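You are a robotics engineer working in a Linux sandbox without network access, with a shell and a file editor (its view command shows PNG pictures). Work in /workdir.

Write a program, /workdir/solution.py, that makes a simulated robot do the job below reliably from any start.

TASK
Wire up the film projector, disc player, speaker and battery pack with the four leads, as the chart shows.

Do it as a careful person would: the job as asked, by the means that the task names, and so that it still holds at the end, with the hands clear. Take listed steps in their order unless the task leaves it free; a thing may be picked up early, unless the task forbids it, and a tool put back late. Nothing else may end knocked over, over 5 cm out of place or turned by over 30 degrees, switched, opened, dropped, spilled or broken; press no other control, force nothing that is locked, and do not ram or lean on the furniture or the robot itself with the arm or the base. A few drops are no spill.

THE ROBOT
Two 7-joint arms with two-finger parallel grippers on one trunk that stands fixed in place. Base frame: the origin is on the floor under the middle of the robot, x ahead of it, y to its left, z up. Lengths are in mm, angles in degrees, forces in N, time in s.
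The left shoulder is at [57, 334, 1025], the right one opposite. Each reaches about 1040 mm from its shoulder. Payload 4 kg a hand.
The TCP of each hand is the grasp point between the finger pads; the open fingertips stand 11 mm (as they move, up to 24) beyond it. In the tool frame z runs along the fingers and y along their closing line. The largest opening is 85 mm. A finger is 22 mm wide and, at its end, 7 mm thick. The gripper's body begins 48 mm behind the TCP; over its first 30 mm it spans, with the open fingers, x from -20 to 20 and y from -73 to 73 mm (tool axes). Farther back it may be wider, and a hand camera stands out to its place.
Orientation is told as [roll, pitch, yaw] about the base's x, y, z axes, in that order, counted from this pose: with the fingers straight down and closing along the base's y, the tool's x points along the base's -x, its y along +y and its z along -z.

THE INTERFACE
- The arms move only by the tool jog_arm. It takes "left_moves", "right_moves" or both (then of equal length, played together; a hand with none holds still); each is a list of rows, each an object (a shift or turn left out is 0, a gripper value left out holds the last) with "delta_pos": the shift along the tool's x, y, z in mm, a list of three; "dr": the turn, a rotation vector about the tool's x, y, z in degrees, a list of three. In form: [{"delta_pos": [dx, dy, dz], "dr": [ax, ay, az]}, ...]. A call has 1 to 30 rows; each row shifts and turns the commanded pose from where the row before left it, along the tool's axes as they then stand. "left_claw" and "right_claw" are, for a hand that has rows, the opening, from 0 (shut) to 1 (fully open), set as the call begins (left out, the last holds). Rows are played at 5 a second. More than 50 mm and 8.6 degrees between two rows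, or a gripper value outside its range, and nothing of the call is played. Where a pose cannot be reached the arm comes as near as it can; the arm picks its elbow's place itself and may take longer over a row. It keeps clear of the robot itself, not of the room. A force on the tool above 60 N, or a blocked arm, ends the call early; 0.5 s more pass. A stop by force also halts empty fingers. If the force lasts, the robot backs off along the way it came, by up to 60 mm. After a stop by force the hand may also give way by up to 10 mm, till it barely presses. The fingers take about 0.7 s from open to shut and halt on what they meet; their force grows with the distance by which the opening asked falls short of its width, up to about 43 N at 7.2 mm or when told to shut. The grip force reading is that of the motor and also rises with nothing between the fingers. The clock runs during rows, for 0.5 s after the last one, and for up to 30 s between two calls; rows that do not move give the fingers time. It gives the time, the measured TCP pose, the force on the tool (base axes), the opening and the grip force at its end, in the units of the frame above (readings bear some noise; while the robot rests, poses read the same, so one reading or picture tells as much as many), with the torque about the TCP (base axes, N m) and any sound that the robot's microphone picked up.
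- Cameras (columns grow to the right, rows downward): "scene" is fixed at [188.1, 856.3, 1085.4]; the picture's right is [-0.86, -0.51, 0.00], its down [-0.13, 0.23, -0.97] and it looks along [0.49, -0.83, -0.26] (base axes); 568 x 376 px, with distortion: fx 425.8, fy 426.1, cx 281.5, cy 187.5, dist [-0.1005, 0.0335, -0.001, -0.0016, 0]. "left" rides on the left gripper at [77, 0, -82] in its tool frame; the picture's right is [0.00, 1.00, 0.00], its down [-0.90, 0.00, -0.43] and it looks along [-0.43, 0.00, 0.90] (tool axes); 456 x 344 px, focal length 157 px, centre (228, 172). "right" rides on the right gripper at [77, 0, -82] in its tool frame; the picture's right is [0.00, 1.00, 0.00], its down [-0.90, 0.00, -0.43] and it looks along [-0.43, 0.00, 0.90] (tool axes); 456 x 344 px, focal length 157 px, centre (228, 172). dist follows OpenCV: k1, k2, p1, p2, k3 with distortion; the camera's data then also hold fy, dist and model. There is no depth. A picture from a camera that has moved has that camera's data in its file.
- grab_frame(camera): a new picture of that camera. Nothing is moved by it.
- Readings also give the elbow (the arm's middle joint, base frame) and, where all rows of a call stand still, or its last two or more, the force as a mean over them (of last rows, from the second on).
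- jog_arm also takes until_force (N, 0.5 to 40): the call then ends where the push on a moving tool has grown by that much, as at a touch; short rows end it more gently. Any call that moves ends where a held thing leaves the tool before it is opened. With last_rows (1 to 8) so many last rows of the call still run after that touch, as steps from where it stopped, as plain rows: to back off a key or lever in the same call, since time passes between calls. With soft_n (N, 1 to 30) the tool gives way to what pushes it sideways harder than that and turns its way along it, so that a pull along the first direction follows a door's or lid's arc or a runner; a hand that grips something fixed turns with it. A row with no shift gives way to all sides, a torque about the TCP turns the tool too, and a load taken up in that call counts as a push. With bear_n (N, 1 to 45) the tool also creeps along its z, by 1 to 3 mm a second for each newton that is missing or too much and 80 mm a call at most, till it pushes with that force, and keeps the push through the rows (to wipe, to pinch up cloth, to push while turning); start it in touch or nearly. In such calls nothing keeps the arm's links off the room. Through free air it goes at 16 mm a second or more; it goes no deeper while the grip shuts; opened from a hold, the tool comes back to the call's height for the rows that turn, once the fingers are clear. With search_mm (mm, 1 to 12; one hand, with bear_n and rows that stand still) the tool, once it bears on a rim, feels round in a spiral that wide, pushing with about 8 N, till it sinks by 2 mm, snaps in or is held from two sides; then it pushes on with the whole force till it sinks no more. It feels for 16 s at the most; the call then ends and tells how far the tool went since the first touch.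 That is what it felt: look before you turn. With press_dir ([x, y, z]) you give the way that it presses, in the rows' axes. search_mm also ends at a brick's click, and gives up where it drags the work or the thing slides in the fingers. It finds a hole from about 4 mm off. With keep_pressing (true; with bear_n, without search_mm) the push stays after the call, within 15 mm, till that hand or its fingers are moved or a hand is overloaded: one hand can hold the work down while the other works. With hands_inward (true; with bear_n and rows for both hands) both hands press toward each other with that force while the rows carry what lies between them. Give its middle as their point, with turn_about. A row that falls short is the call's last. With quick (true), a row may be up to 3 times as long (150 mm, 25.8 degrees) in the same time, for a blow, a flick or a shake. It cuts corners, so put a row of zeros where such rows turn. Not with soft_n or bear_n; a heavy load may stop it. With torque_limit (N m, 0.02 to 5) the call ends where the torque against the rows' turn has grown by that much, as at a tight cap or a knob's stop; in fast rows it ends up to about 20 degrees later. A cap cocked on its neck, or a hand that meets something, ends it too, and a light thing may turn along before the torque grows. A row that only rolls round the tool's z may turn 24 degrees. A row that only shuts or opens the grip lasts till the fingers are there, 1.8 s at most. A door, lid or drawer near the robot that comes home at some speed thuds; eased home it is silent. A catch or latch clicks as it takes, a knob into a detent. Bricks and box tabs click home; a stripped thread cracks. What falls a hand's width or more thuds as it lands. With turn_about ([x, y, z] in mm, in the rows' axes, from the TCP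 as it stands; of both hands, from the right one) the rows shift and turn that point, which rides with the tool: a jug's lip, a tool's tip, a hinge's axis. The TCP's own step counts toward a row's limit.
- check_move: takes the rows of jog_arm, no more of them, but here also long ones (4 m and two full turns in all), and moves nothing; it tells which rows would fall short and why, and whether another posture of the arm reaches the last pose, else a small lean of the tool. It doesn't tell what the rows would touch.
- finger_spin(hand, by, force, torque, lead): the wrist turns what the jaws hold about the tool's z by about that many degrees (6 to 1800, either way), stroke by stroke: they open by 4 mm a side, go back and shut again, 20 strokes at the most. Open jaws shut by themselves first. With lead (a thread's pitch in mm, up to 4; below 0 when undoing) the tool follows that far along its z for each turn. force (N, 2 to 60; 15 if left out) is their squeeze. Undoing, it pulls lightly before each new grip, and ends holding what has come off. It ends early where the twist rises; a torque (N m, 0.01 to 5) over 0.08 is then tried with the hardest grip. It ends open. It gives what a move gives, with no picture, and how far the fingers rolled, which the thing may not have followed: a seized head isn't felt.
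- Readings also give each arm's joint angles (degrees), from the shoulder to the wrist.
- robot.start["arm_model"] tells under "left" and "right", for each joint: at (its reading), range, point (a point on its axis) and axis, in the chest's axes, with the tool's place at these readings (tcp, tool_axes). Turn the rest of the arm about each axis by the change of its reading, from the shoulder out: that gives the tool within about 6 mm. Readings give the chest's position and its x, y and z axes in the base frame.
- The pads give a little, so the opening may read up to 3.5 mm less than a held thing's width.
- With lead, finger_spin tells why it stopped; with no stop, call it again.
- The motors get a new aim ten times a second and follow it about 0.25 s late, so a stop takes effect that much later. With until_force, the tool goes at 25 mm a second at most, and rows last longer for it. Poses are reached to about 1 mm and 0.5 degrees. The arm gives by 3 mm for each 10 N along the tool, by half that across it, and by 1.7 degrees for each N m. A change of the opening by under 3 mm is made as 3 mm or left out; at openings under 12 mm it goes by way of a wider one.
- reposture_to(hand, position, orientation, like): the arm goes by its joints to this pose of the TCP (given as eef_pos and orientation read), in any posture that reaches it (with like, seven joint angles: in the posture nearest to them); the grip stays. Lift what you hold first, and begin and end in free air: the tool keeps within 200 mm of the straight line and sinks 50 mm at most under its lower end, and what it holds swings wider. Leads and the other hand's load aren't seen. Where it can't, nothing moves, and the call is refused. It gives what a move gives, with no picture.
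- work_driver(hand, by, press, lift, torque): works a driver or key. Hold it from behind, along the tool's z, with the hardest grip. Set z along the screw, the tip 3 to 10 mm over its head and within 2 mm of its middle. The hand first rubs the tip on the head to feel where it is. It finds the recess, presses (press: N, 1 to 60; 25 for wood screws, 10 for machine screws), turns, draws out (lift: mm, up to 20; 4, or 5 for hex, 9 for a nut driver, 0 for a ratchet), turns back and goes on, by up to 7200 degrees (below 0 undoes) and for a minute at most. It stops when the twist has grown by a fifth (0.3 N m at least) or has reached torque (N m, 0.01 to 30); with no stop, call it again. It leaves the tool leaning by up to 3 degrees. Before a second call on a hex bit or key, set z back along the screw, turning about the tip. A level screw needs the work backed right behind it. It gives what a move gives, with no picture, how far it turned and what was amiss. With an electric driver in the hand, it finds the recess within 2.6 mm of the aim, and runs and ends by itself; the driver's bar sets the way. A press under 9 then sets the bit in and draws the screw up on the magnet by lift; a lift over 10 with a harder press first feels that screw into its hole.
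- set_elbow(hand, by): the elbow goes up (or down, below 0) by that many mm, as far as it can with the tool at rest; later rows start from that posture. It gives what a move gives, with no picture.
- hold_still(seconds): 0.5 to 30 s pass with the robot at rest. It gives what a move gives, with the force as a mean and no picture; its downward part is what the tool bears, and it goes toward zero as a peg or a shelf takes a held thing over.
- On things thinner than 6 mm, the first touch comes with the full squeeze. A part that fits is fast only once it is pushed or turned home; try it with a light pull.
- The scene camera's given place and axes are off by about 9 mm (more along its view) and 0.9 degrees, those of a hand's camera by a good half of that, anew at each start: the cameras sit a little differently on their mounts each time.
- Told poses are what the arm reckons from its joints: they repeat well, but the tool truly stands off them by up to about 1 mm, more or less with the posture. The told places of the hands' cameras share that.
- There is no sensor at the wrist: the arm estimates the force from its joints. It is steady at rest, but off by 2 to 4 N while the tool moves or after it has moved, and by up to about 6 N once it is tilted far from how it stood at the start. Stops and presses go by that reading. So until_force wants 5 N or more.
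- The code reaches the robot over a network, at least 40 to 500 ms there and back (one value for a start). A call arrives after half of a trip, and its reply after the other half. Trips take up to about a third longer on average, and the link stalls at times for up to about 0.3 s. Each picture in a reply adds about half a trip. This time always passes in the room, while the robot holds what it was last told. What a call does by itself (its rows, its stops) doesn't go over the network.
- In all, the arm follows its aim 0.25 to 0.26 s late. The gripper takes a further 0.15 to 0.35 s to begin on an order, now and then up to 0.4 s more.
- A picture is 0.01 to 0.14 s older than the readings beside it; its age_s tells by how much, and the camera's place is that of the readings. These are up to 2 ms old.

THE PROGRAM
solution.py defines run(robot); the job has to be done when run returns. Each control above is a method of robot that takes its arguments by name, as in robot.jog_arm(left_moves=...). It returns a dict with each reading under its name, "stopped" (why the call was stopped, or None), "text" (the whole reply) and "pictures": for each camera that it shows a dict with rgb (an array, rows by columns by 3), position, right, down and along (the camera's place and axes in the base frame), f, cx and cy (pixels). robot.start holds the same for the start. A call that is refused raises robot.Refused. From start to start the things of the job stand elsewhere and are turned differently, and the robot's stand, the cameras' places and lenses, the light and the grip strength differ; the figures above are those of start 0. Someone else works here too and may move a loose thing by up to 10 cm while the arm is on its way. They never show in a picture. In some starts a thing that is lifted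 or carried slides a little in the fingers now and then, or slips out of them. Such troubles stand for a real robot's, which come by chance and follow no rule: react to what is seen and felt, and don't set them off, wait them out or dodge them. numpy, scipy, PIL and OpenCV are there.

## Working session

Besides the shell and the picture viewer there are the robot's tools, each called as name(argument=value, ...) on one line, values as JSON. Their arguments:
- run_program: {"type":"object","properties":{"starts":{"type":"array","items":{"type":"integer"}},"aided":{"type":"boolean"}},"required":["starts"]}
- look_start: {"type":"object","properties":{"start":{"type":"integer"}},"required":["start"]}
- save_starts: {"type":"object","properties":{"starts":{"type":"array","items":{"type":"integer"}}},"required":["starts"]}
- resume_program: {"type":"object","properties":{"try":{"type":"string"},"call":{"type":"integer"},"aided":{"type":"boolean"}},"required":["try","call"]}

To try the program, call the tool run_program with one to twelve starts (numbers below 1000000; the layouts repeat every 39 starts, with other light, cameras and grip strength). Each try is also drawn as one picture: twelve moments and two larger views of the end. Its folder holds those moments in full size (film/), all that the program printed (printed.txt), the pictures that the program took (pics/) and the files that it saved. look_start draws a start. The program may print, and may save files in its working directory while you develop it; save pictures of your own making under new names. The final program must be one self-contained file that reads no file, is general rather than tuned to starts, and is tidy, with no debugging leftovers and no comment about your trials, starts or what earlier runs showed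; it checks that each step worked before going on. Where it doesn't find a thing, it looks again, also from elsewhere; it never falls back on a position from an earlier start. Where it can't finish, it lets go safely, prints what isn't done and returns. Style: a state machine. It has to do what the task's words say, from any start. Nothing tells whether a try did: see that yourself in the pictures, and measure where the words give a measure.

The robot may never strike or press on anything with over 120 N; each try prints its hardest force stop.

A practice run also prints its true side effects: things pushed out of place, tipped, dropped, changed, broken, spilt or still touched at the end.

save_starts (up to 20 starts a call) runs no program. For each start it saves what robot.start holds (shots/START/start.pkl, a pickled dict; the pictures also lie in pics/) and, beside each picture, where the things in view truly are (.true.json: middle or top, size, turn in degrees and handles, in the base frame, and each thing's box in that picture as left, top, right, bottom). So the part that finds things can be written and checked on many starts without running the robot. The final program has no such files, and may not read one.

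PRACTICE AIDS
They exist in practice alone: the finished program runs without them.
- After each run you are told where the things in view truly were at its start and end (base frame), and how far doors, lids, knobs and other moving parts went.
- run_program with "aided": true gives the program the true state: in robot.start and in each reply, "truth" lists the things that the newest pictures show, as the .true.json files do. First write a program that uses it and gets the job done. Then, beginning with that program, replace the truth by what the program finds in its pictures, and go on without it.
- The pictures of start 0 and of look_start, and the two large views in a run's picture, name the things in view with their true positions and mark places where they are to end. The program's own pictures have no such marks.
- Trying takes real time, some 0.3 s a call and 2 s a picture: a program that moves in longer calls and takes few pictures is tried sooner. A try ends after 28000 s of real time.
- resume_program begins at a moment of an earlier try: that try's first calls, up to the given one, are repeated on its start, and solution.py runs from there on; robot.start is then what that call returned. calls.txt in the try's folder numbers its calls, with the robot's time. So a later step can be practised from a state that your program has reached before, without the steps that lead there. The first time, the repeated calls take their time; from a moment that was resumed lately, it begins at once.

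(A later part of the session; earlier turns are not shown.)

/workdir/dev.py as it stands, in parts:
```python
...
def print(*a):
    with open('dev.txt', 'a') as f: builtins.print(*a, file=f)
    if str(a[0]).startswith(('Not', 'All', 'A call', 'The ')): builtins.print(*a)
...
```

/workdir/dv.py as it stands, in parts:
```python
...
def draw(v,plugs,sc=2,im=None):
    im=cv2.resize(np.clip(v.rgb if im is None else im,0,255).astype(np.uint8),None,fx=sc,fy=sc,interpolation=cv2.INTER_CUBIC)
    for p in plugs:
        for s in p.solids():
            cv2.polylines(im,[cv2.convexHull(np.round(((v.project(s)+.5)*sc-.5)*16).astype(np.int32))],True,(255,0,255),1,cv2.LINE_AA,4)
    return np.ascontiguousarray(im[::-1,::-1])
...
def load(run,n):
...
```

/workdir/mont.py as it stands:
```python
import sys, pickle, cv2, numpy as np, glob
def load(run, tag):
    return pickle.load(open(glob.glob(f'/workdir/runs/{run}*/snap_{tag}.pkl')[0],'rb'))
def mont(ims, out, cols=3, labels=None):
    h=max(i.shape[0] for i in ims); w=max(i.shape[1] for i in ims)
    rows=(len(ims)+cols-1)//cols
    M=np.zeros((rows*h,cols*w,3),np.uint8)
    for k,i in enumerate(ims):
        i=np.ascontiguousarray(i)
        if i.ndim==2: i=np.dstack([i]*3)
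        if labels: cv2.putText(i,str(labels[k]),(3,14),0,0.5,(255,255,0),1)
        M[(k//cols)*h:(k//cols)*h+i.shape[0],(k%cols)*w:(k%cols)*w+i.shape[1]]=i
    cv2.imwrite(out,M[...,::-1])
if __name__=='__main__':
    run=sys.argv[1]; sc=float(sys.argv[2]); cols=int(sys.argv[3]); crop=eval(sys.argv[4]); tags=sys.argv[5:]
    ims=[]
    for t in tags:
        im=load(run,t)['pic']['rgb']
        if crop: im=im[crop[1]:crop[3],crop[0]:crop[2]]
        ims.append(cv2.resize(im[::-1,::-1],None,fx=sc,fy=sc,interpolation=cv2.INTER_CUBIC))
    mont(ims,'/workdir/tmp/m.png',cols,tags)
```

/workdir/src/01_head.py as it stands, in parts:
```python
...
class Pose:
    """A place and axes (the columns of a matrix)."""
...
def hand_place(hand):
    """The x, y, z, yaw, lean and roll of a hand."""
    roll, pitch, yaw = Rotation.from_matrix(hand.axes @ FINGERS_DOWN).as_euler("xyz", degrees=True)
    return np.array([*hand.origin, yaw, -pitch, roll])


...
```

```bash
cd /workdir && cat src/07_job.py
```

```text
# ---------------------------------------------------------------------------------------------
# The job
# ---------------------------------------------------------------------------------------------


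class State(enum.Enum):
    SURVEY = enum.auto()         # find the devices
    CALIBRATE = enum.auto()      # find how the cameras sit on the hands
    CHOOSE = enum.auto()         # find the next plug
    APPROACH = enum.auto()       # look at it closely and plan the grasp
    GRIP = enum.auto()
    SIGHT = enum.auto()          # carry it to its socket and line it up
    PUSH = enum.auto()
    RELEASE = enum.auto()
    LAY_DOWN = enum.auto()       # put it where it can be taken well
    INSPECT = enum.auto()        # look over all plugs
    FINISH = enum.auto()
    DONE = enum.auto()


@dataclass
class Errand:
    """One plug on its way to one socket."""
    plug: Plug
    socket: Socket
    arm: Arm = None
    grasp: Grasp = None
    from_above: LeadView = None
    held: Pose = None            # the plug in the tool frame
    picture: HoldPicture = None  # taken just after the grip
    misses: int = 0              # pushes that were off the socket's hole
    pushes: int = 0


class Job:
    LEAD_ORDER = ("red", "green", "blue", "white")
    MOST_ERRANDS = 26
    CARRY_HEIGHT = 62.0
    PUSH_FORCE = 46.0
    PUSH_HEIGHTS = (0.0, -1.6, 1.6, -3.2)            # over the socket's middle, after so many misses

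    def __init__(self, robot):
        self.robot = robot
        self.left, self.right = Arm(robot, "left"), Arm(robot, "right")
        self.bench = Bench()
        self.errand = None
        self.errands = 0
        self.setbacks = collections.Counter()        # by lead
        self.last_seen = {}                          # by lead: the y of its loose plugs

    def run(self):
        state = State.SURVEY
        while state is not State.DONE:
            try:
                state = getattr(self, state.name.lower())()
            except self.robot.Refused as refusal:
                print(f"A call was refused: {refusal}")
                state = State.DONE if state is State.FINISH else State.FINISH

    # ----- getting about

    def other(self, arm):
        return self.right if arm is self.left else self.left

    def arms_for(self, y):
        """Both arms, the one that is better placed for work at y first."""
        return (self.left, self.right) if y > 0 else (self.right, self.left)

    def way(self, arm, start, goal):
        """Goals that lead from start to goal round the devices."""
        least = min(8.0, self.bench.room(start, arm.opening) - 1, self.bench.room(goal, arm.opening) - 1)
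        for back, up in ((0, 0), (0, 50), (50, 30), (50, 100), (110, 60), (0, 200), (110, 200)):
            shift = np.array([-back, 0, up])
            goals = [start.plus(shift), goal.plus(shift), goal] if back or up else [goal]
            poses = [pose for a, b in itertools.pairwise([start, *goals]) for pose in arm.line(a, b, 15, 10)]
            if all(self.bench.room(pose, arm.opening) > least for pose in poses):
                break
        return goals

    def travel(self, arm, goal, **options):
        other = self.other(arm)
        if arm.side * (goal.origin[1] - other.aim.origin[1]) < 400:
            self.park(other)
        return arm.move(*self.way(arm, arm.aim, goal), **options)

    def park(self, arm):
        goal = hand_pose(420, arm.side * 560, arm.table + 250)
        if np.linalg.norm(arm.aim.origin - goal.origin) > 10:
            arm.move(*self.way(arm, arm.aim, goal), step=48)

    def look_from(self, arm, hand, **options):
        self.travel(arm, hand, **options)
        return arm.look()

    def facing(self, arm, device, back, left, up, yaw, lean):
        """A hand that looks at a point of a device's face from that far back, and clear of the others."""
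        face = self.bench.face(device, arm)
        hand = hand_pose(*face.outer((0, left, up)), yaw, lean).plus(euler(0, 0, yaw) @ (-back, 0, 0))
        while self.bench.room(hand, arm.opening) < 20:
            hand = hand.plus((-10, 0, 0))
        return hand

    # ----- the devices

    def survey(self):
        first_look = {self.left: (BATTERY, PLAYER), self.right: (SPEAKER, PROJECTOR)}
        for attempt, (x, y, z, lean) in enumerate(((500, 270, 930, 28), (490, 150, 920, 32), (490, 390, 920, 32),
                                                   (490, 0, 950, 28), (430, 270, 980, 25))):
            for arm in (self.left, self.right):
                missing = [d for d in (DEVICES if attempt else first_look[arm]) if d not in self.bench.faces]
                if missing:
                    view = self.look_from(arm, hand_pose(x, arm.side * y, z, 0, lean))
                    self.spot_devices(view, missing)
                    self.confirm_devices(arm, [d for d in missing if d in self.bench.faces])
            if len(self.bench.faces) == len(DEVICES):
                return State.CALIBRATE
        print("Not found:", ", ".join(d.name for d in DEVICES if d not in self.bench.faces))
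        return State.FINISH

    def spot_devices(self, view, devices):
        for device in devices:
            y = view.camera.origin[1]
            places = grid(span(590, 850, 7), span(y - 420, y + 420, 5), (TABLE_GUESS,), (-4, 4))
            for known, face in self.bench.faces.items():
                beside = abs(places[:, 1] - face.origin[1]) > (known.width + device.width) / 2
                places = places[beside & (abs(places[:, 0] - face.origin[0]) < 120)]
            if len(places):
                face, score = search_face(view, device, places)
                if score > 0.6:
                    self.bench.faces[device] = face

    def confirm_devices(self, arm, devices):
        """Forgets those whose sockets don't show from near."""
        for device in devices:
            if not self.locate(arm, device, least=max(1, len(device.sockets) - 1)):
                del self.bench.faces[device]

    def locate(self, arm, device, least=1, **options):
        """Measures a device anew by its empty sockets, from elsewhere if need be."""
        sockets = self.bench.empty(device)
        middle = np.mean([socket.offset for socket in sockets])
        for back, left, up, yaw in ((100, 0, 115, 0), (90, 45, 100, 15), (90, -45, 100, -15)):
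            view = self.look_from(arm, self.facing(arm, device, back, middle + left, up, yaw, 35), **options)
            face = self.bench.face(device, arm)
            for reach in (0, 110):
                if reach:
                    places = np.array([*face.origin, 0]) + grid(span(-reach, reach, 6), span(-reach, reach, 5), (0,), (-8, 0, 8))
                    face, _ = search_face(view, device, places)
                found, seen = refine_face(view, device, sockets, face, reach=22)
                likeness = face_scores(view, device, np.array([[*found.origin, found.yaw]]))[0]
                if len(seen) >= least and likeness > 0.5:
                    self.bench.faces[device] = found
                    return True
        return False

    def calibrate(self):
        stands = ((90, 120, 0, 35), (75, 90, -25, 30), (75, 90, 25, 30), (60, 110, 0, 45), (60, 62, 0, 10), (45, 56, 0, 20))
        for arm, device, lefts in ((self.right, PROJECTOR, (0, -125, 60)), (self.left, BATTERY, (0, 120, -110))):
            sightings, error = [], np.inf
            for left, (back, up, yaw, lean) in itertools.product(lefts, stands):
                view = self.look_from(arm, self.facing(arm, device, back, left, up, yaw, lean))
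                for near in DEVICES:
                    face = self.bench.face(near, arm)
                    if abs(face.origin[1] - view.hand.origin[1]) < near.width / 2 + 130:
                        holes = find_holes(view, self.bench.empty(near), face, reach=22 if error > 1.5 else 12)
                        sightings += [(view, socket, pixel) for socket, pixel in holes.items()]
                if len(sightings) > 3:
                    arm.mount, arm.table, faces, error = calibrate(sightings, self.bench.faces)
                    counts = collections.Counter(socket.device for _, socket, _ in sightings)
                    self.bench.faces.update({d: face for d, face in faces.items() if counts[d] > 3})
                if error < 0.45:
                    break
            if error > 1.5:
                print(f"The {arm.name} camera could not be calibrated.")
                return State.FINISH
        return State.CHOOSE

    # ----- from the table into the fingers

    def open_sockets(self, colour):
        return [socket for socket in CHART[colour] if socket not in self.bench.filled]

    def choose(self):
        self.errand = None
        leads = [colour for colour in self.LEAD_ORDER if self.open_sockets(colour)]
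        if not leads:
            return State.INSPECT
        self.errands += 1
        if self.errands > self.MOST_ERRANDS:
            return State.FINISH
        colour = min(leads, key=lambda c: (self.setbacks[c] // 2, len(self.open_sockets(c))))
        errands = self.errands_for(colour, self.search(colour))
        if not errands:
            print(f"No loose {colour} plug is in sight.")
            self.setbacks[colour] += 2
            return State.CHOOSE
        self.errand = errands[self.setbacks[colour] % len(errands)]
        return State.APPROACH

    def search(self, colour):
        """The loose plugs of a lead, looked for from one place after the other."""
        sockets, front = self.open_sockets(colour), self.bench.front
        row = [face.origin[1] for face in self.bench.faces.values()]
        likely = self.last_seen.get(colour) or [np.mean([self.bench.seat(s, self.left).origin[1] for s in CHART[colour]])]
        ys = [*likely, *sorted(span(min(row) - 120, max(row) + 160, 230), key=lambda y: abs(y - likely[0]))]
        plugs = []
        for (back, lean), y in itertools.product(((145, 10), (45, 0), (220, 0)), ys):
            arm = self.arms_for(y)[0]
            leads = self.bench.leads_in(self.look_from(arm, hand_pose(front - back, y, arm.table + 150, 0, lean)), arm)
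            plugs = distinct(plugs + find_plugs(leads, {socket.kind for socket in sockets},
                                                front + np.arange(-340, 70, 2.0), y + np.arange(-270, 271, 2.0)))
            if sum(plug.score > 0.7 for plug in plugs) >= len(sockets):
                break
        plugs = sorted(plugs[:len(sockets)], key=lambda plug: -plug.middle[1])
        self.last_seen[colour] = [np.mean([plug.middle[1] for plug in plugs])] if plugs else None
        return plugs

    def errands_for(self, colour, plugs):
        """Pairs the plugs, given from left to right, with sockets; the shortest way first."""
        sockets = self.open_sockets(colour)
        if len(plugs) == len(sockets) and len({socket.kind for socket in sockets}) == 1:
            pairs = list(zip(plugs, sorted(sockets, key=lambda s: -self.bench.seat(s, self.left).origin[1])))
        else:
            pairs = [(plug, socket) for plug in plugs for socket in sockets if socket.kind is plug.kind]
        errands = [Errand(plug, socket) for plug, socket in pairs]
        return sorted(errands, key=lambda e: np.linalg.norm(self.bench.seat(e.socket, self.left).origin - e.plug.middle))

    def set_back(self, reason):
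        print(f"{self.errand.socket}: {reason}")
        self.setbacks[self.errand.plug.kind.colour] += 1
        return State.CHOOSE

    def approach(self):
        errand = self.errand
        plug_y, seat_y = errand.plug.middle[1], self.bench.seat(errand.socket, self.left).origin[1]
        arms = [arm for arm in self.arms_for((plug_y + seat_y) / 2 + 1.5 * errand.plug.pose.yaw) if arm.side * plug_y > -260]
        errand.arm = arms[0]
        if not self.look_down():
            return self.set_back("the plug is no longer where it was")
        footings = free_footings(errand.plug, errand.from_above)
        for purpose, arm in itertools.product(Purpose, arms):
            if purpose is Purpose.PLUG_IN and arm.side * seat_y < -220:
                continue
            grasps = grasps_for(errand.plug, footings, purpose, errand.socket, arm, self.bench)
            for grasp in itertools.islice(grasps, 3 if purpose is Purpose.PLUG_IN else 8):
                hand = grasp.hand(errand.plug, arm)
                end = self.bench.seat(errand.socket, arm) if purpose is Purpose.PLUG_IN else level_pose(*errand.plug.pose.origin)
                if arm.can_reach([hand, end @ errand.plug.pose.inverse() @ hand]):
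                    errand.arm, errand.grasp = arm, grasp
                    return State.GRIP
        return self.set_back("there is no room for the fingers at the plug")

    def look_down(self):
        """Looks at the errand's plug from as steeply above as the devices allow."""
        errand, arm = self.errand, self.errand.arm
        x, y, _ = errand.plug.middle
        for ahead, up in ((40, 85), (15, 85), (-10, 85), (40, 145), (0, 150), (-40, 150), (-80, 150)):
            hand = hand_pose(x + ahead, y, arm.table + up)
            if self.bench.room(hand, 40) > 12:
                break
        errand.from_above = self.bench.leads_in(self.look_from(arm, hand, opening=40), arm)
        return self.find_again(errand.from_above, 25)

    def find_again(self, leads, reach):
        """Looks in a view for the errand's plug near its last place, and notes its new one."""
        plug = self.errand.plug
        x, y, _ = plug.middle
        kinds = {socket.kind for socket in CHART[plug.kind.colour]}
        for found in find_plugs(leads, kinds, x + np.arange(-70, 71, 2.0), y + np.arange(-70, 71, 2.0)):
            if found.kind is plug.kind and np.linalg.norm(found.middle - plug.middle) < reach:
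                self.errand.plug = found
                return True
        return False

    def grip(self):
        errand, arm, footing = self.errand, self.errand.arm, self.errand.grasp.footing
        view = self.look_from(arm, errand.grasp.hand(errand.plug, arm).plus(48 * UP), opening=footing.opening)
        if footing.purpose is not Purpose.TUG:
            lying = errand.plug.pose.plus((arm.table - errand.from_above.table) * UP)
            plug = fit_plug(self.bench.leads_in(view, arm), replace(errand.plug, pose=lying), (4, 4, 6))
            if plug.score < 0.55 or np.linalg.norm(plug.middle - errand.plug.middle) > 7:
                return self.set_back("the plug has moved")
            errand.plug = plug
        hand = errand.grasp.hand(errand.plug, arm)
        arm.move(hand.plus(14 * UP), step=18)
        arm.settle(hand.plus(14 * UP))
        arm.play([arm.aim.plus(-7 * UP), arm.aim.plus(-14 * UP)])
        trouble = "the fingers came down on something"
        if arm.force[2] < 12 and abs(arm.pose.origin[2] - hand.origin[2]) < 2.5:
            arm.set_opening(0)
            trouble = None if self.still_holds() else f"the fingers shut to {arm.opening} mm"
        if trouble:
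            arm.set_opening(footing.opening)
            arm.move(hand.plus(self.CARRY_HEIGHT * UP))
            return self.set_back(trouble)
        errand.held = hand.plus(arm.pose.origin - hand.origin).inverse() @ errand.plug.pose
        if footing.purpose is not Purpose.PLUG_IN:
            return State.LAY_DOWN
        self.note_hold()
        arm.move(hand.plus(self.CARRY_HEIGHT * UP), step=16)
        return State.SIGHT

    def note_hold(self):
        """Notes how the plug lies in the fingers, which have centred it and lined it up."""
        errand, hand = self.errand, self.errand.arm.pose
        ahead = np.cross(hand.axes[:, 1], UP)
        origin = hand.outer(hand.inner(errand.plug.pose.origin) * (1, 0, 1))
        errand.held = hand.inverse() @ Pose(origin, np.stack([ahead, hand.axes[:, 1], np.cross(ahead, hand.axes[:, 1])], 1))
        errand.picture = self.hold_picture()

    def hold_picture(self):
        arm = self.errand.arm
        return HoldPicture(self.bench.leads_in(arm.look(), arm), Plug(self.errand.plug.kind, arm.pose @ self.errand.held))

    def still_holds(self):
        footing, opening = self.errand.grasp.footing, self.errand.arm.opening
        return 1.5 < opening < footing.width if footing.purpose is Purpose.TUG else abs(opening - footing.width) < 1.8

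    # ----- from the fingers into the socket

    def holding(self, gap, left=0.0, up=0.0, pitch=0.0):
        """The hand's pose with the pin's end that far before its socket."""
        errand = self.errand
        pose = self.bench.seat(errand.socket, errand.arm).moved(-gap - errand.plug.kind.pin, left, up)
        return pose.turned((0, pitch, 0)) @ errand.held.inverse()

    def sight(self):
        errand, arm, socket = self.errand, self.errand.arm, self.errand.socket
        aside = np.copysign(56.0, self.bench.seat(socket, arm).inner(arm.pose.origin)[1])
        self.travel(arm, self.holding(66, aside, 20, pitch=20), step=25)
        if not self.still_holds():
            return self.dropped()
        if abs(errand.picture.slides(self.hold_picture())).max() > (2.5 if errand.pushes else 4.5):
            print(f"{socket}: the plug has slid in the fingers")
            return State.LAY_DOWN
        if not (self.sees_socket(self.holding(50, aside, 34, pitch=-5), 26, 3.0) or self.locate(arm, socket.device, step=25)):
            print(f"{socket}: the socket doesn't show")
            return State.LAY_DOWN
        self.sees_socket(self.holding(16), 5, 2.5)
        return State.PUSH if self.still_holds() else self.dropped()

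    def sees_socket(self, hand, reach, border):
        """Looks from there for the errand's socket, and notes where its device stands."""
        arm, socket = self.errand.arm, self.errand.socket
        view = self.look_from(arm, hand, step=25)
        face, seen = refine_face(view, socket.device, self.bench.empty(socket.device),
                                 self.bench.face(socket.device, arm), reach, border)
        if socket in seen:
            self.bench.faces[socket.device] = face
        return socket in seen

    def dropped(self):
        arm = self.errand.arm
        self.last_seen[self.errand.plug.kind.colour] = [arm.pose.origin[1]]
        arm.set_opening(self.errand.plug.kind.width + 12)
        arm.move(arm.aim.plus((-10, 0, 30)))
        return self.set_back("the plug has slipped out of the fingers")

    def push(self):
        errand, arm = self.errand, self.errand.arm
        start = self.holding(2.5, up=self.PUSH_HEIGHTS[errand.misses])
        arm.move(start, step=8)
        arm.settle(start)
        snapped = self.press(start, 2.5)
        self.ease_off()
        if snapped:
            return State.RELEASE
        depth = self.bench.seat(errand.socket, arm).inner(arm.pose.outer(errand.held.origin))[0] + errand.plug.kind.pin
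        arm.move(self.holding(14), step=6)
        if not self.still_holds():
            return self.dropped()
        print(f"{errand.socket}: the plug stopped after {depth:.1f} mm")
        errand.misses += depth < 2.5 or errand.pushes > 0        # else the device may only have slid back
        errand.pushes += 1
        return State.SIGHT if errand.misses < len(self.PUSH_HEIGHTS) else State.LAY_DOWN

    def press(self, start, gap):
        """Pushes the plug on step by step, keeping the yielding arm in line. Gives whether it snapped home."""
        errand, arm = self.errand, self.errand.arm
        axes, front = self.bench.seat(errand.socket, arm).axes, errand.held.origin
        arm.sounds, steps = "", []
        while len(steps) < 32:
            off, force = (arm.pose.outer(front) - start.outer(front)) @ axes, arm.force @ axes
            depth, push = off[0] - gap, -force[0]
            stuck = any(depth - then < 0.5 and push - before > 12 for then, before in steps)
            if "snap" in arm.sounds or push > self.PUSH_FORCE or np.hypot(*force[1:]) > 16 or \
                    (stuck and (depth < 2.5 or not errand.pushes)):
                break
            steps.append((depth, push))
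            aim = arm.aim.plus(axes @ (3.0, *(0.15 * force[1:] - 0.7 * off[1:])))
            straight = aim.turned(0.4 * arm.pose.turn_to(start))
            if not arm.play([straight.plus(aim.outer(front) - straight.outer(front))] * 2):
                break
        return "snap" in arm.sounds

    def ease_off(self):
        """Takes the load off the arm and leaves the hand where it is."""
        arm = self.errand.arm
        arm.play(arm.route([arm.pose], step=8))

    def release(self):
        errand, arm, socket = self.errand, self.errand.arm, self.errand.socket
        seat = self.bench.seat(socket, arm)
        given = seat.inner(arm.pose.outer(errand.held.origin))[0]
        if given > 1.5:
            self.bench.faces[socket.device] = self.bench.faces[socket.device].moved(given)
        arm.set_opening(errand.plug.kind.width + 12)
        arm.move(arm.aim.plus(seat.axes @ (-4, 0, 25)), arm.aim.plus(seat.axes @ (-20, 0, 60)), step=30)
        self.bench.filled.add(socket)
        print(f"{socket}: plugged in")
        return State.CHOOSE

    def lay_down(self):
        self.put_down()
        return self.set_back("the plug is laid down to be taken anew")

    def put_down(self):
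        """Lays the held plug on a free spot on the way to its socket, pointing ahead."""
        errand, arm, footing = self.errand, self.errand.arm, self.errand.grasp.footing
        kind, lift = errand.plug.kind, self.CARRY_HEIGHT
        leads = self.bench.leads_in(arm.look(), arm) if footing.purpose is Purpose.PLUG_IN else errand.from_above
        here = Plug(kind, arm.pose @ errand.held).middle
        onward = self.bench.seat(errand.socket, arm).outer((-100, 0, 0)) - here
        spot = free_spot(leads, here + onward * min(0.5, 50 / np.linalg.norm(onward)), self.bench.front)
        hand = level_pose(*spot[:2], arm.table + kind.height / 2).moved(kind.length / 2) @ errand.held.inverse()
        tips = hand.outer(grid((-FINGER_HALF, FINGER_HALF), (0,), (finger_reach(footing.width),)))
        hand = hand.plus(max(1.0, arm.table + 2.0 - tips[:, 2].min()) * UP)
        while self.bench.room(hand, footing.width + 12) < 6:
            hand = hand.plus((-8, 0, 0))
        if footing.purpose is Purpose.TUG:
            lift = 32.0
            if is_covered(errand.plug, leads):
                arm.move(arm.aim.plus(3 * UP), arm.aim.plus(3 * UP - 35 * errand.plug.pose.axes[:, 0]), step=8)
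        if footing.purpose is not Purpose.PLUG_IN:
            arm.move(arm.aim.plus(lift * UP), step=16)
        self.travel(arm, hand.plus(lift * UP), step=22)
        arm.move(hand.plus(14 * UP), step=16)
        arm.move(hand, step=5, until_force=8)
        arm.set_opening(footing.width + 12)
        arm.move(hand.plus(self.CARRY_HEIGHT * UP), step=30)
        self.last_seen[kind.colour] = [spot[1]]

    # ----- the end

    def inspect(self):
        return State.FINISH

    def finish(self):
        for arm in (self.left, self.right):
            self.park(arm)
        missing = [str(socket) for sockets in CHART.values() for socket in sockets if socket not in self.bench.filled]
        print("Not plugged in: " + "; ".join(missing) if missing else "All four leads are plugged in.")
        return State.DONE


def run(robot):
    Job(robot).run()
```

```bash
cd /workdir && cat dev.py dv.py; ls runs; ls runs/012_start23 | head -20
```

```text
# ======== development only ========
import pickle, time as _time
np.set_printoptions(precision=1, suppress=True, linewidth=200)
import builtins
def print(*a):
    with open('dev.txt', 'a') as f: builtins.print(*a, file=f)
    if str(a[0]).startswith(('Not', 'All', 'A call', 'The ')): builtins.print(*a)
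DEV = {'n': 0, 'truth': [], 'job': None, 'state': ''}
def _tp(colour, near):
    c = [t for t in DEV['truth'] if t['name'] == colour + ' plug']
    if not c: return None
    return min(c, key=lambda t: np.linalg.norm(np.array(t['centre']) - near))
def _cmp(plug):
    t = _tp(plug.kind.colour, plug.middle)
    if t is None: return ''
    c = plug.pose.outer((plug.kind.pin - t['size'][2] / 2, 0, 0))
    return 'true-est %s dyaw %.0f dpitch %.0f' % ((np.array(t['centre']) - c) @ plug.pose.axes, wrap(t['yaw'] + 90 - plug.pose.yaw), 90 - t['tilt'] - plug.pose.pitch)
_look = Arm.look
def _dlook(self):
    r = self.robot.grab_frame(camera=self.name)
    DEV['truth'] = r.get('truth', []); DEV['n'] += 1
    j = DEV['job']
    pickle.dump(dict(pic=dict(r['pictures'][self.name]), hand=(self.pose.origin, self.pose.axes), opening=self.opening, mount=self.mount, table=self.table, arm=self.name,
                     truth=DEV['truth'], state=DEV['state'], faces={d.name: (*f.origin, f.yaw) for d, f in j.bench.faces.items()},
                     filled=[(s.device.name, s.label) for s in j.bench.filled]), open('v%03d.pkl' % DEV['n'], 'wb'))
    return View(r['pictures'][self.name], self.pose, self.opening, self.mount)
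Arm.look = _dlook
def _wrap(cls, name, after):
    f = getattr(cls, name)
    def g(self, *a, **k):
        r = f(self, *a, **k); after(self, r, *a); return r
    setattr(cls, name, g)
def _state(name):
    f = getattr(Job, name)
    def g(self):
        DEV['job'] = self; DEV['state'] = name
        r = f(self)
        e = self.errand
        (name in ('survey', 'calibrate', 'grip', 'push', 'lay_down', 'inspect', 'finish') or r.name == 'CHOOSE' and name != 'release') and print('  #%s -> %s v%d t=%.0f %s' % (name, r.name, DEV['n'], max(a.reading['t'] for a in (self.left, self.right)), e.arm.name if e and e.arm else ''))
        return r
    setattr(Job, name, g)
for _s in State:
    if _s.name != 'DONE': _state(_s.name.lower())
_wrap(Job, 'calibrate', lambda j, r: print('  #cal', [(a.mount, round(a.table, 2)) for a in (j.left, j.right)], {d.name[0]: np.array([*f.origin[:2], f.yaw]) for d, f in j.bench.faces.items()}))
_wrap(Job, 'search', lambda j, r, c: print('  #search', c, [(p.kind.name, p.middle[:2], round(p.pose.yaw), round(float(p.score), 2)) for p in r]))
def _plan(j, r):
    e = j.errand
    if e.grasp: f = e.grasp.footing; print('  #plan', e.arm.name, f.purpose.name, f.place.origin[:2], f.height, f.left, f.right, hand_place(e.grasp.hand(e.plug, e.arm))[:5])
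_wrap(Job, 'approach', _plan)
def _hold(j, r):
    e = j.errand
    print('  #hold w', e.arm.opening, e.picture and e.picture.slides(r), _cmp(Plug(e.plug.kind, e.arm.pose @ e.held)))
_wrap(Job, 'hold_picture', _hold)
def _sees(j, r, *a):
    e = j.errand; f = j.bench.faces[e.socket.device]; t = [t for t in DEV['truth'] if t['name'] == e.socket.device.name]
    tf = t and level_pose(*t[0]['centre'][:2], 740, t[0]['yaw'] + 90).moved(-t[0]['size'][1] / 2)
    print('  #sees', r, np.array([*f.origin[:2], f.yaw]), tf and np.array([*tf.origin[:2], tf.yaw]), _cmp(Plug(e.plug.kind, e.arm.pose @ e.held)))
_wrap(Job, 'sees_socket', _sees)
_press = Job.press
def _dpress(self, start, *a, **k):
    axes = self.bench.seat(self.errand.socket, self.errand.arm).axes
    arm = self.errand.arm; log = []; play = arm.play; front = self.errand.held.origin
    def p(*a, **k):
        r = play(*a, **k); log.append((*((arm.pose.outer(front) - start.outer(front)) @ axes - (2.5, 0, 0)), *(arm.force @ axes))); return r
    arm.play = p
    try: r = _press(self, start, *a, **k)
    finally: del arm.play
    log = np.array(log)
    print('  #press', self.errand.plug.kind.name, 'SNAP' if r else 'FAIL', arm.sounds, (arm.reading['stopped'] or '')[:60], 'maxF %.0f' % -log[:, 3].min(), 'lat', abs(log[:, 4:]).max(0), 'off', abs(log[:, 1:3]).max(0), ' '.join('%.1f:%.0f' % (l[0], -l[3]) for l in log))
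    return r
Job.press = _dpress
def _moved(arm, r, *goals):
    if not r: print('  #MOVE SHORT', arm.name, hand_place(goals[-1]), hand_place(arm.pose), arm.force, (arm.reading['stopped'] or '')[:100])
_wrap(Arm, 'move', _moved)
import glob, pickle, json, time
src=''.join(open(f).read() for f in sorted(glob.glob('/workdir/src/0[1-9]*.py')))
exec(compile(src,'src','exec'))
from mont import mont
np.set_printoptions(precision=2,suppress=True,linewidth=160)
def snapview(path,hand,mount=None):
    d=pickle.load(open(path,'rb')); l=d['last']
    return View(d['pic'],Pose(np.array(l[hand+'_eef_pos']),euler(*l[hand+'_orientation'])@FINGERS_DOWN),l[hand+'_grip_width'],mount)
S9=(1,4,7,12,16,18,19,23,28,32,35,38)
def tface(d,T):
    t=T[d.name]; yaw=t['yaw']+90
    return level_pose(*t['centre'][:2],740,yaw).moved(-t['size'][1]/2)
def dsolids(T,m=8):
    return [tface(d,T).outer(grid((-m,160),(-d.width/2-m,d.width/2+m),(0,d.height+m))) for d in DEVICES if d.name in T]
def tplugs(T):
    out=[]
    for k,t in T.items():
        if isinstance(k,tuple):
            kind=[q for q in KINDS if q.width==t['size'][0] and k[0].startswith(q.colour)][0]
            out.append(Plug(kind,level_pose(*t['centre'],t['yaw']+90).moved(t['size'][2]/2-kind.pin)))
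    return out
def draw(v,plugs,sc=2,im=None):
    im=cv2.resize(np.clip(v.rgb if im is None else im,0,255).astype(np.uint8),None,fx=sc,fy=sc,interpolation=cv2.INTER_CUBIC)
    for p in plugs:
        for s in p.solids():
            cv2.polylines(im,[cv2.convexHull(np.round(((v.project(s)+.5)*sc-.5)*16).astype(np.int32))],True,(255,0,255),1,cv2.LINE_AA,4)
    return np.ascontiguousarray(im[::-1,::-1])
def shareim(L):
    return sum(L.shares[c][...,None]*np.array(rgb) for c,rgb in dict(white=(255,255,255),blue=(40,80,255),red=(255,0,0),green=(0,255,0)).items())*(0.35+0.65*L.open[...,None])
def load(run,n):
    d=pickle.load(open(glob.glob(f'/workdir/runs/{run}*')[0]+'/v%03d.pkl'%n,'rb'))
    v=View(d['pic'],Pose(*d['hand']),d['opening'],d['mount'])
    b=Bench(); b.faces={q:level_pose(*d['faces'][q.name]) for q in DEVICES if q.name in d['faces']}
    b.filled={s for s in SOCKETS if (s.device.name,s.label) in d['filled']}
    class A: table=d['table']
    d['v']=v; d['bench']=b; d['A']=A
    d['T']={(t['name'] if 'plug' not in t['name'] else (t['name'],tuple(t['centre']))):t for t in d['truth']}
    return d
def crop(v,im,point,sc,r=(40,50)):
    u,w=v.project(point); H,W=v.rgb.shape[:2]; u=int((W-1-u)*sc); w=int((H-1-w)*sc)
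    im=np.pad(im,((r[1]*sc,)*2,(r[0]*sc,)*2,(0,0)))
    return im[max(w,0):max(w,0)+2*r[1]*sc,max(u,0):max(u,0)+2*r[0]*sc]
003_start0
004_start0
005_start0
006_start0
007_start0
008_start0
009_start1
009_start12
009_start16
009_start18
009_start19
009_start23
009_start28
009_start32
009_start35
009_start38
009_start4
009_start7
010_start0
011_start0
012_start0
012_start19
012_start23
012_start4
calls.txt
dev.txt
film
film.png
pics
printed.txt
solution.py
v001.pkl
v002.pkl
v003.pkl
v004.pkl
v005.pkl
v006.pkl
v007.pkl
v008.pkl
v009.pkl
v010.pkl
v011.pkl
v012.pkl
v013.pkl
```

```bash
cd /workdir && cut -c1-330 runs/012_start23/dev.txt; echo; cat runs/012_start4/dev.txt; cat runs/012_start19/dev.txt
```

```text
  #survey -> CALIBRATE v16 t=53 
  #calibrate -> CHOOSE v39 t=108 
  #cal [(array([ 1.5,  7.4, -9.3,  0.1,  0.4,  0.5]), np.float64(741.88)), (array([-4.7, -3. , -2.7,  0.1,  0.1,  0.3]), np.float64(741.66))] {'b': array([680.4, 130.8,   0.1]), 'd': array([670. , 321. ,   0.6]), 's': array([ 679.6, -313.8,    0.2]), 'f': array([681.1, -94.4,   0. ])}
  #search red [('barrel', array([551.5, -86.5]), 5, 0.81), ('barrel', array([ 567.4, -164.9]), 11, 0.84)]
  #plan right PLUG_IN [-14.5   0. ] 0.8 6 6 [ 557.3 -166.8  769.1   11.6   20. ]
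  #hold w 11.8 None true-est [ 1.6  0.3 -1.7] dyaw -0 dpitch 0
  #grip -> SIGHT v43 t=128 right
  #hold w 11.8 [-0.5 -1. ] true-est [ 1.6  0.1 -1.3] dyaw -0 dpitch -1
  #sees True [679.7 -93.9   0.2] [680. -95.  -0.] true-est [ 2.5 -0.1 -1.6] dyaw -0 dpitch -0
  #sees False [679.7 -93.9   0.2] [680. -95.  -0.] true-est [ 1.8 -0.6 -1.7] dyaw -0 dpitch 0
  #press barrel SNAP snap  maxF 13 lat [4.6 1.8] off [0.6 0.5] -0.2:1 1.3:6 3.3:9 4.1:12 5.7:13 8.5:13
  #push -> RELEASE v46 t=143 right
19 V IN of the film projector: plugged in
  #search red [('barrel', array([551.4,  10.1]), 97, 0.78)]
  #plan left PLUG_IN [-14.5   0. ] 0.8 6 6 [547.7  21.9 769.4 113.5  20. ]
19 V of the battery pack: the plug has moved
  #grip -> CHOOSE v53 t=170 left
  #search red [('barrel', array([551.8,  10.4]), 97, 0.79)]
  #plan left PLUG_IN [-14.5   0. ] 0.8 6 6 [549.   21.3 769.4 113.2  20. ]
19 V of the battery pack: the plug has moved
  #grip -> CHOOSE v59 t=197 left
  #search green [('jack', array([ 586. , -258.1]), 28, 0.75), ('jack', array([ 632.2, -346.9]), 28, 0.77)]
  #plan right PLUG_IN [-14.5   0. ] 0.8 6 6 [ 620.9 -352.9  769.2   27.7   27. ]
  #hold w 10.7 None true-est [ 1.2 -0.6 -2.2] dyaw 0 dpitch 0
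  #grip -> SIGHT v63 t=216 right
  #hold w 10.7 [-0.8 -0.2] true-est [ 0.7  0.2 -1.3] dyaw 1 dpitch 0
  #sees True [ 678.9 -314.1   -0.5] [ 680. -315.   -0.] true-est [ 1.3 -0.3 -1.9] dyaw -1 dpitch -0
  #sees True [ 680.3 -314.1    0.4] [ 680. -315.   -0.] true-est [ 1.5 -0.5 -2. ] dyaw 0 dpitch 0
  #press jack SNAP snap  maxF 8 lat [3.4 2. ] off [0.9 0.7] 0.4:-1 2.6:1 5.9:2 7.4:5 8.9:8 12.2:6
  #push -> RELEASE v66 t=232 right
SOUND IN of the speaker: plugged in
  #search green [('jack', array([ 595.7, -237.5]), 6, 0.76)]
  #plan right PLUG_IN [-14.5   0. ] 0.8 6 6 [ 587.3 -238.4  769.1    6.8   20. ]
  #hold w 10.7 None true-est [ 1.5 -0.2 -2.2] dyaw -1 dpitch 0
  #grip -> SIGHT v70 t=250 right
  #hold w 10.7 [ 0.2 -0.5] true-est [ 2.2 -0.2 -1.1] dyaw 5 dpitch 0
  #sees True [679.9 -93.5  -0. ] [680. -95.  -0.] true-est [ 2.6  0.1 -1.7] dyaw -2 dpitch 0
  #sees True [680.  -93.4   0.2] [680. -95.  -0.] true-est [ 1.9 -0.3 -1.4] dyaw -1 dpitch 0
  #press jack SNAP snap  maxF 14 lat [4.9 1.6] off [1.1 0.6] 0.4:-0 1.8:3 4.9:3 5.6:8 6.6:11 8.8:13 11.0:14
  #push -> RELEASE v73 t=265 right
SOUND OUT of the film projector: plugged in
  #search blue [('HDMI', array([578.9, 207.7]), 9, 0.89), ('HDMI', array([619.8, -59.3]), 6, 0.86)]
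  #plan right PLUG_IN [-14.5   0. ] 0.8 6 6 [609.1 -59.8 768.9   6.5  20. ]
  #hold w 20.7 None true-est [ 2.1 -0.4 -1.7] dyaw 0 dpitch 0
  #grip -> SIGHT v77 t=293 right
  #hold w 20.7 [-0.8 -0.2] true-est [ 2.1 -0.3 -1.3] dyaw -0 dpitch 0
  #sees True [680.1 -94.1  -1. ] [680. -95.  -0.] true-est [ 2.1 -0.6 -1.2] dyaw -0 dpitch 0
  #sees True [678.7 -93.3  -0.1] [680. -95.  -0.] true-est [ 1.8 -0.2 -1. ] dyaw 0 dpitch 0
  #press HDMI SNAP snap  maxF 15 lat [7.2 3.5] off [1.3 0.2] -0.4:2 -0.1:8 2.0:9 3.5:12 4.3:15 8.6:12
  #push -> RELEASE v80 t=307 right
VIDEO IN of the film projector: plugged in
  #search blue [('HDMI', array([579.4, 208.1]), 9, 0.9)]
  #plan left PLUG_IN [-14.5   0. ] 0.8 6 6 [570.1 207.1 769.1   8.5  20. ]
  #hold w 21.1 None true-est [ 1.8  0.  -1.9] dyaw -1 dpitch -0
  #grip -> SIGHT v84 t=329 left
  #hold w 21.1 [0.2 0.8] true-est [ 1.9  0.4 -2. ] dyaw -0 dpitch 0
  #sees True [670.2 320.8   0.1] [670. 321.  -0.] true-est [ 1.2 -0.1 -2. ] dyaw 0 dpitch 0
  #sees True [670.6 321.6   0.3] [670. 321.  -0.] true-est [ 1.1  0.1 -1.7] dyaw -0 dpitch 0
  #press HDMI SNAP snap  maxF 13 lat [1.3 3.9] off [0.9 0.2] -1.0:3 0.2:8 1.6:10 2.5:13 7.3:10
  #push -> RELEASE v87 t=342 left
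VIDEO OUT of the disc player: plugged in
  #search white [('USB-C', array([535.3, 305.3]), 4, 0.84), ('USB-A', array([588.2, 189. ]), 11, 0.84)]
  #plan left PLUG_IN [-14.5   0. ] 0.8 6 6 [578.4 187.9 769.3   9.8  20. ]
  #hold w 16.6 None true-est [-0.9  0.1 -0.9] dyaw 0 dpitch 4
  #grip -> SIGHT v91 t=359 left
  #hold w 17.0 [0.8 1.5] true-est [ 0.  -0.1 -0.8] dyaw 0 dpitch 4
  #sees True [680.3 129.9   0.1] [680. 130.  -0.] true-est [-0.8 -0.6 -1.2] dyaw 0 dpitch 4
  #sees True [680.5 130.9  -1.2] [680. 130.  -0.] true-est [ 0.1  0.3 -1. ] dyaw 0 dpitch 4
  #press USB-A SNAP snap  maxF 10 lat [1.3 2.6] off [0.9 1. ] -0.6:2 1.5:5 3.1:8 4.9:9 8.0:10
  #push -> RELEASE v94 t=373 left
5 V of the battery pack: plugged in
  #search white [('USB-C', array([539.1, 306.3]), 28, 0.83)]
  #plan left PLUG_IN [-14.5   0. ] 0.8 6 6 [531.4 302.2 769.4  27.4  20. ]
  #hold w 12.9 None true-est [ 0.4  0.4 -1.4] dyaw 1 dpitch -0
  #grip -> SIGHT v98 t=389 left
  #hold w 13.3 [-0.5  0.5] true-est [ 0.4  0.2 -1.8] dyaw 1 dpitch -0
  #sees True [671.1 321.3   0.9] [671.  319.6   1. ] true-est [ 0.1 -0.1 -2.4] dyaw -0 dpitch 0
  #sees True [669.5 321.1  -2.1] [671.  319.6   1. ] true-est [ 0.4 -0.4 -1.6] dyaw 0 dpitch -0
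  #press USB-C SNAP snap  maxF 15 lat [3.5 5.1] off [2.3 1.3] -1.2:4 -0.8:8 0.7:11 0.9:13 7.9:5 9.7:7 11.4:8 11.4:14 14.5:15
  #push -> RELEASE v101 t=408 left
5 V IN of the disc player: plugged in
  #search red [('barrel', array([600.7, -50.6]), -104, 0.74)]
  #plan right TUG [-97.5  -5.2] 0.5 4 4 [606.1  37.4 768.3 -80.7  12. ]
19 V of the battery pack: the fingers shut to 1.5 mm
  #grip -> CHOOSE v118 t=482 right
  #search red [('barrel', array([600.8, -50.8]), -104, 0.73)]
19 V of the battery pack: there is no room for the fingers at the plug
  #approach -> CHOOSE v134 t=562 right
  #search red [('barrel', array([606. , -46.7]), -94, 0.68)]
  #plan right TUG [-42.9   1. ] 0.5 4 4 [ 605.8  -17.   768.3 -104.5  -12. ]
  #grip -> LAY_DOWN v154 t=660 right
19 V of the battery pack: the plug is laid down to be taken anew
  #lay_down -> CHOOSE v154 t=670 right
  #search red [('barrel', array([537.7, -71.5]), -76, 0.75)]
  #plan right PLUG_IN [-14.5   0. ] 0.8 3 3 [534.3 -60.  769.1 -73.8  20. ]
  #hold w 11.8 None true-est [ 1.5  0.5 -1.7] dyaw -178 dpitch 0
  #grip -> SIGHT v159 t=698 right
  #hold w 11.5 [0.5 0.2] true-est [ 1.6 -0.1 -1.6] dyaw 141 dpitch -0
  #sees True [679.8 130.8  -0.8] [680. 130.  -0.] true-est [ 2.2 -0.4 -0.9] dyaw -166 dpitch 0
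  #sees True [681.9 131.7  -0.2] [680. 130.  -0.] true-est [ 0.8  0.5 -1.7] dyaw -178 dpitch -1
  #press barrel SNAP snap  maxF 20 lat [4.8 1.8] off [0.7 1. ] -2.0:5 -1.6:11 -1.1:14 1.8:14 2.4:17 3.1:20 6.9:18
  #push -> RELEASE v162 t=714 right
19 V of the battery pack: plugged in
  #inspect -> FINISH v162 t=716 
All four leads are plugged in.
  #finish -> DONE v162 t=721 

Not found: film projector
  #survey -> FINISH v37 t=127 
Not plugged in: 5 V IN of the disc player; 5 V of the battery pack; VIDEO OUT of the disc player; VIDEO IN of the film projector; 19 V of the battery pack; 19 V IN of the film projector; SOUND OUT of the film projector; SOUND IN of the speaker
  #finish -> DONE v37 t=130 
  #MOVE SHORT right [701.2 -51.3 840.   15.   35.    0. ] [699.9 -53.7 849.6  15.3  35.   -0.9] [-9.5 -5.9 14.8] 
  #MOVE SHORT right [698.1 -94.7 840.  -15.   35.    0. ] [703.1 -66.7 850.2   1.8  35.9   1.3] [-1.8 -0.5  2.7] stopped in row 3 (right hand): the held thing left the tool; the commanded pose is now the measured 
  #MOVE SHORT right [675.9 -64.6 840.   15.   35.    0. ] [669.6 -72.2 846.1  13.9  34.8  -2. ] [-22.4 -13.6  15.1] 
  #MOVE SHORT right [ 678. -108.  840.  -15.   35.    0.] [672.1 -76.7 841.8 -11.4  34.    4.2] [-22.9  12.3  15.3] 
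  #MOVE SHORT right [ 490. -390.  920.    0.   32.    0.] [ 483.7 -396.8  920.3   -2.7   32.1   -2.4] [-0.6 -1.1 -0.3] 
Not found: film projector
  #survey -> FINISH v37 t=125 
Not plugged in: 5 V IN of the disc player; 5 V of the battery pack; VIDEO OUT of the disc player; VIDEO IN of the film projector; 19 V of the battery pack; 19 V IN of the film projector; SOUND OUT of the film projector; SOUND IN of the speaker
  #finish -> DONE v37 t=128 
```

View /workdir/runs/012_start23/film.png

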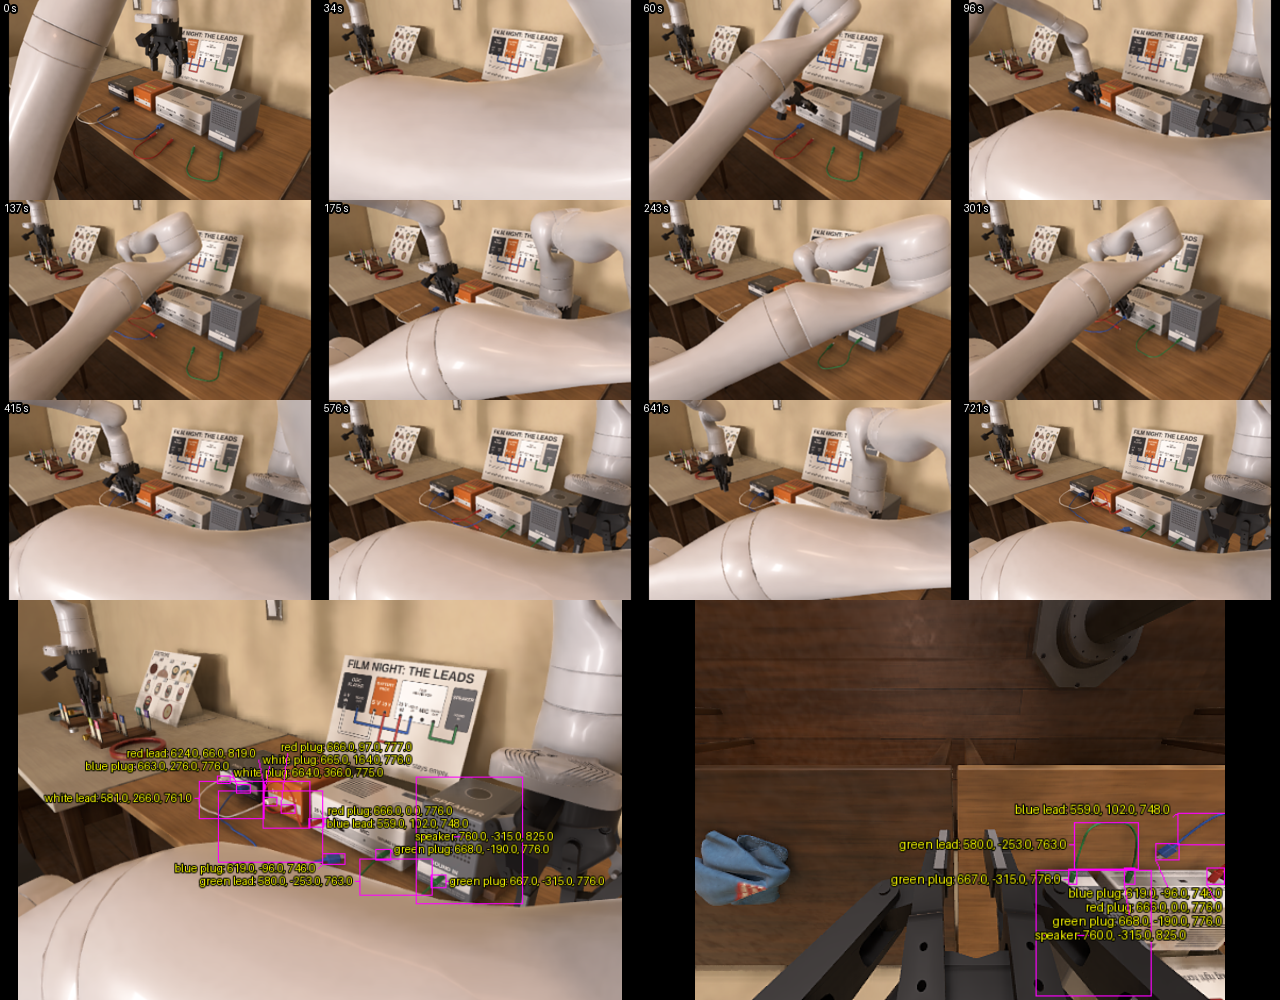

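```bash
cd /workdir && cat > t8.py <<'E'
from dv import *
import sys
run=sys.argv[1]; col=sys.argv[2]; a,b=int(sys.argv[3]),int(sys.argv[4])
last=None
for n in range(a,b+1):
    d=pickle.load(open(glob.glob(f'/workdir/runs/{run}*')[0]+'/v%03d.pkl'%n,'rb'))
    s=[(np.round(t['centre']).tolist(),round(t['yaw']+90)) for t in d['truth'] if t['name']==col+' plug']
    if s!=last: print(n,d['state'],d['arm'],np.round(hand_place(Pose(*d['hand']))),s)
    last=s
E
python3 t8.py 012_start23 blue 78 162; python3 t8.py 012_start23 red 44 162
```

```text
78 sight right [590.  -7. 824.   0.  -0.  -0.] [([578.0, 207.0, 746.0], 8), ([592.0, -7.0, 799.0], 0)]
79 sight right [596.  -6. 829.   0.  25.   0.] [([578.0, 207.0, 746.0], 8), ([608.0, -7.0, 808.0], 0)]
80 sight right [632. -62. 797.  -1.  20.   0.] [([578.0, 207.0, 746.0], 8), ([642.0, -62.0, 775.0], -1)]
81 choose left [525.  76. 893.   0.  10.  -0.] [([578.0, 207.0, 746.0], 8), ([666.0, -63.0, 776.0], 0)]
85 sight left [582. 220. 826.   1.   0.  -0.] [([583.0, 220.0, 800.0], 0), ([666.0, -63.0, 776.0], 0)]
86 sight left [586. 219. 832.   1.  25.  -0.] [([598.0, 219.0, 809.0], 1), ([666.0, -63.0, 776.0], 0)]
87 sight left [622. 277. 799.   0.  20.  -0.] [([631.0, 277.0, 776.0], 0), ([666.0, -63.0, 776.0], 0)]
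88 choose left [525. 266. 892.   0.  10.  -0.] [([656.0, 275.0, 776.0], 2), ([666.0, -63.0, 776.0], 0)]
102 choose left [531.  11. 891.  -0.  10.   0.] [([663.0, 276.0, 776.0], 1), ([666.0, -63.0, 776.0], 0)]
155 choose right [530. -48. 889.  -0.  10.  -0.] [([663.0, 276.0, 776.0], 2), ([619.0, -96.0, 746.0], -34)]
44 sight right [592. -55. 824.   0.   0.   0.] [([554.0, -87.0, 747.0], -65), ([594.0, -55.0, 799.0], 0)]
45 sight right [596. -55. 830.   0.  25.  -0.] [([554.0, -87.0, 747.0], -65), ([610.0, -55.0, 808.0], 0)]
46 sight right [631.   2. 797.   0.  20.  -0.] [([551.0, -88.0, 746.0], 268), ([642.0, 1.0, 774.0], 0)]
47 choose right [ 525. -126.  890.    0.   10.    0.] [([552.0, -88.0, 747.0], 268), ([666.0, 0.0, 776.0], 0)]
77 grip right [608. -60. 769.   7.  20.   0.] [([553.0, -88.0, 746.0], -87), ([666.0, 0.0, 776.0], 0)]
78 sight right [590.  -7. 824.   0.  -0.  -0.] [([603.0, -56.0, 746.0], 263), ([666.0, 0.0, 776.0], 0)]
119 choose right [531. -51. 891.   0.  10.  -0.] [([603.0, -56.0, 746.0], 262), ([666.0, 0.0, 776.0], 0)]
155 choose right [530. -48. 889.  -0.  10.  -0.] [([536.0, -71.0, 746.0], 106), ([666.0, 0.0, 776.0], 0)]
160 sight right [588.  43. 823.  -1.  -0.   0.] [([590.0, 43.0, 798.0], 140), ([666.0, 0.0, 776.0], 0)]
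161 sight right [593.  42. 829.  -1.  25.   0.] [([606.0, 42.0, 808.0], 193), ([666.0, 0.0, 776.0], 0)]
162 sight right [629.  99. 796.  -1.  20.   0.] [([639.0, 99.0, 773.0], 181), ([666.0, 0.0, 776.0], 0)]
```

```bash
cd /workdir && cat mont.py; cat > t9.py <<'E'
from dv import *
import sys
run=sys.argv[1]; ns=[int(a) for a in sys.argv[2:]]
ims=[]
for n in ns:
    d=load(run,n); im=draw(d['v'],[],sc=1 if len(ns)>4 else 2)
    cv2.putText(im,str(n),(5,20),0,0.7,(255,255,0),2)
    ims.append(im)
cols=3 if len(ns)>4 else 2
while len(ims)%cols: ims.append(0*ims[0])
from PIL import Image
Image.fromarray(np.vstack([np.hstack(ims[i:i+cols]) for i in range(0,len(ims),cols)])).save('tmp/m.png')
E
python3 t9.py 012_start23 47 52 53 77 102 117 153 154 155
```

```text
import sys, pickle, cv2, numpy as np, glob
def load(run, tag):
    return pickle.load(open(glob.glob(f'/workdir/runs/{run}*/snap_{tag}.pkl')[0],'rb'))
def mont(ims, out, cols=3, labels=None):
    h=max(i.shape[0] for i in ims); w=max(i.shape[1] for i in ims)
    rows=(len(ims)+cols-1)//cols
    M=np.zeros((rows*h,cols*w,3),np.uint8)
    for k,i in enumerate(ims):
        i=np.ascontiguousarray(i)
        if i.ndim==2: i=np.dstack([i]*3)
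        if labels: cv2.putText(i,str(labels[k]),(3,14),0,0.5,(255,255,0),1)
        M[(k//cols)*h:(k//cols)*h+i.shape[0],(k%cols)*w:(k%cols)*w+i.shape[1]]=i
    cv2.imwrite(out,M[...,::-1])
if __name__=='__main__':
    run=sys.argv[1]; sc=float(sys.argv[2]); cols=int(sys.argv[3]); crop=eval(sys.argv[4]); tags=sys.argv[5:]
    ims=[]
    for t in tags:
        im=load(run,t)['pic']['rgb']
        if crop: im=im[crop[1]:crop[3],crop[0]:crop[2]]
        ims.append(cv2.resize(im[::-1,::-1],None,fx=sc,fy=sc,interpolation=cv2.INTER_CUBIC))
    mont(ims,'/workdir/tmp/m.png',cols,tags)
```

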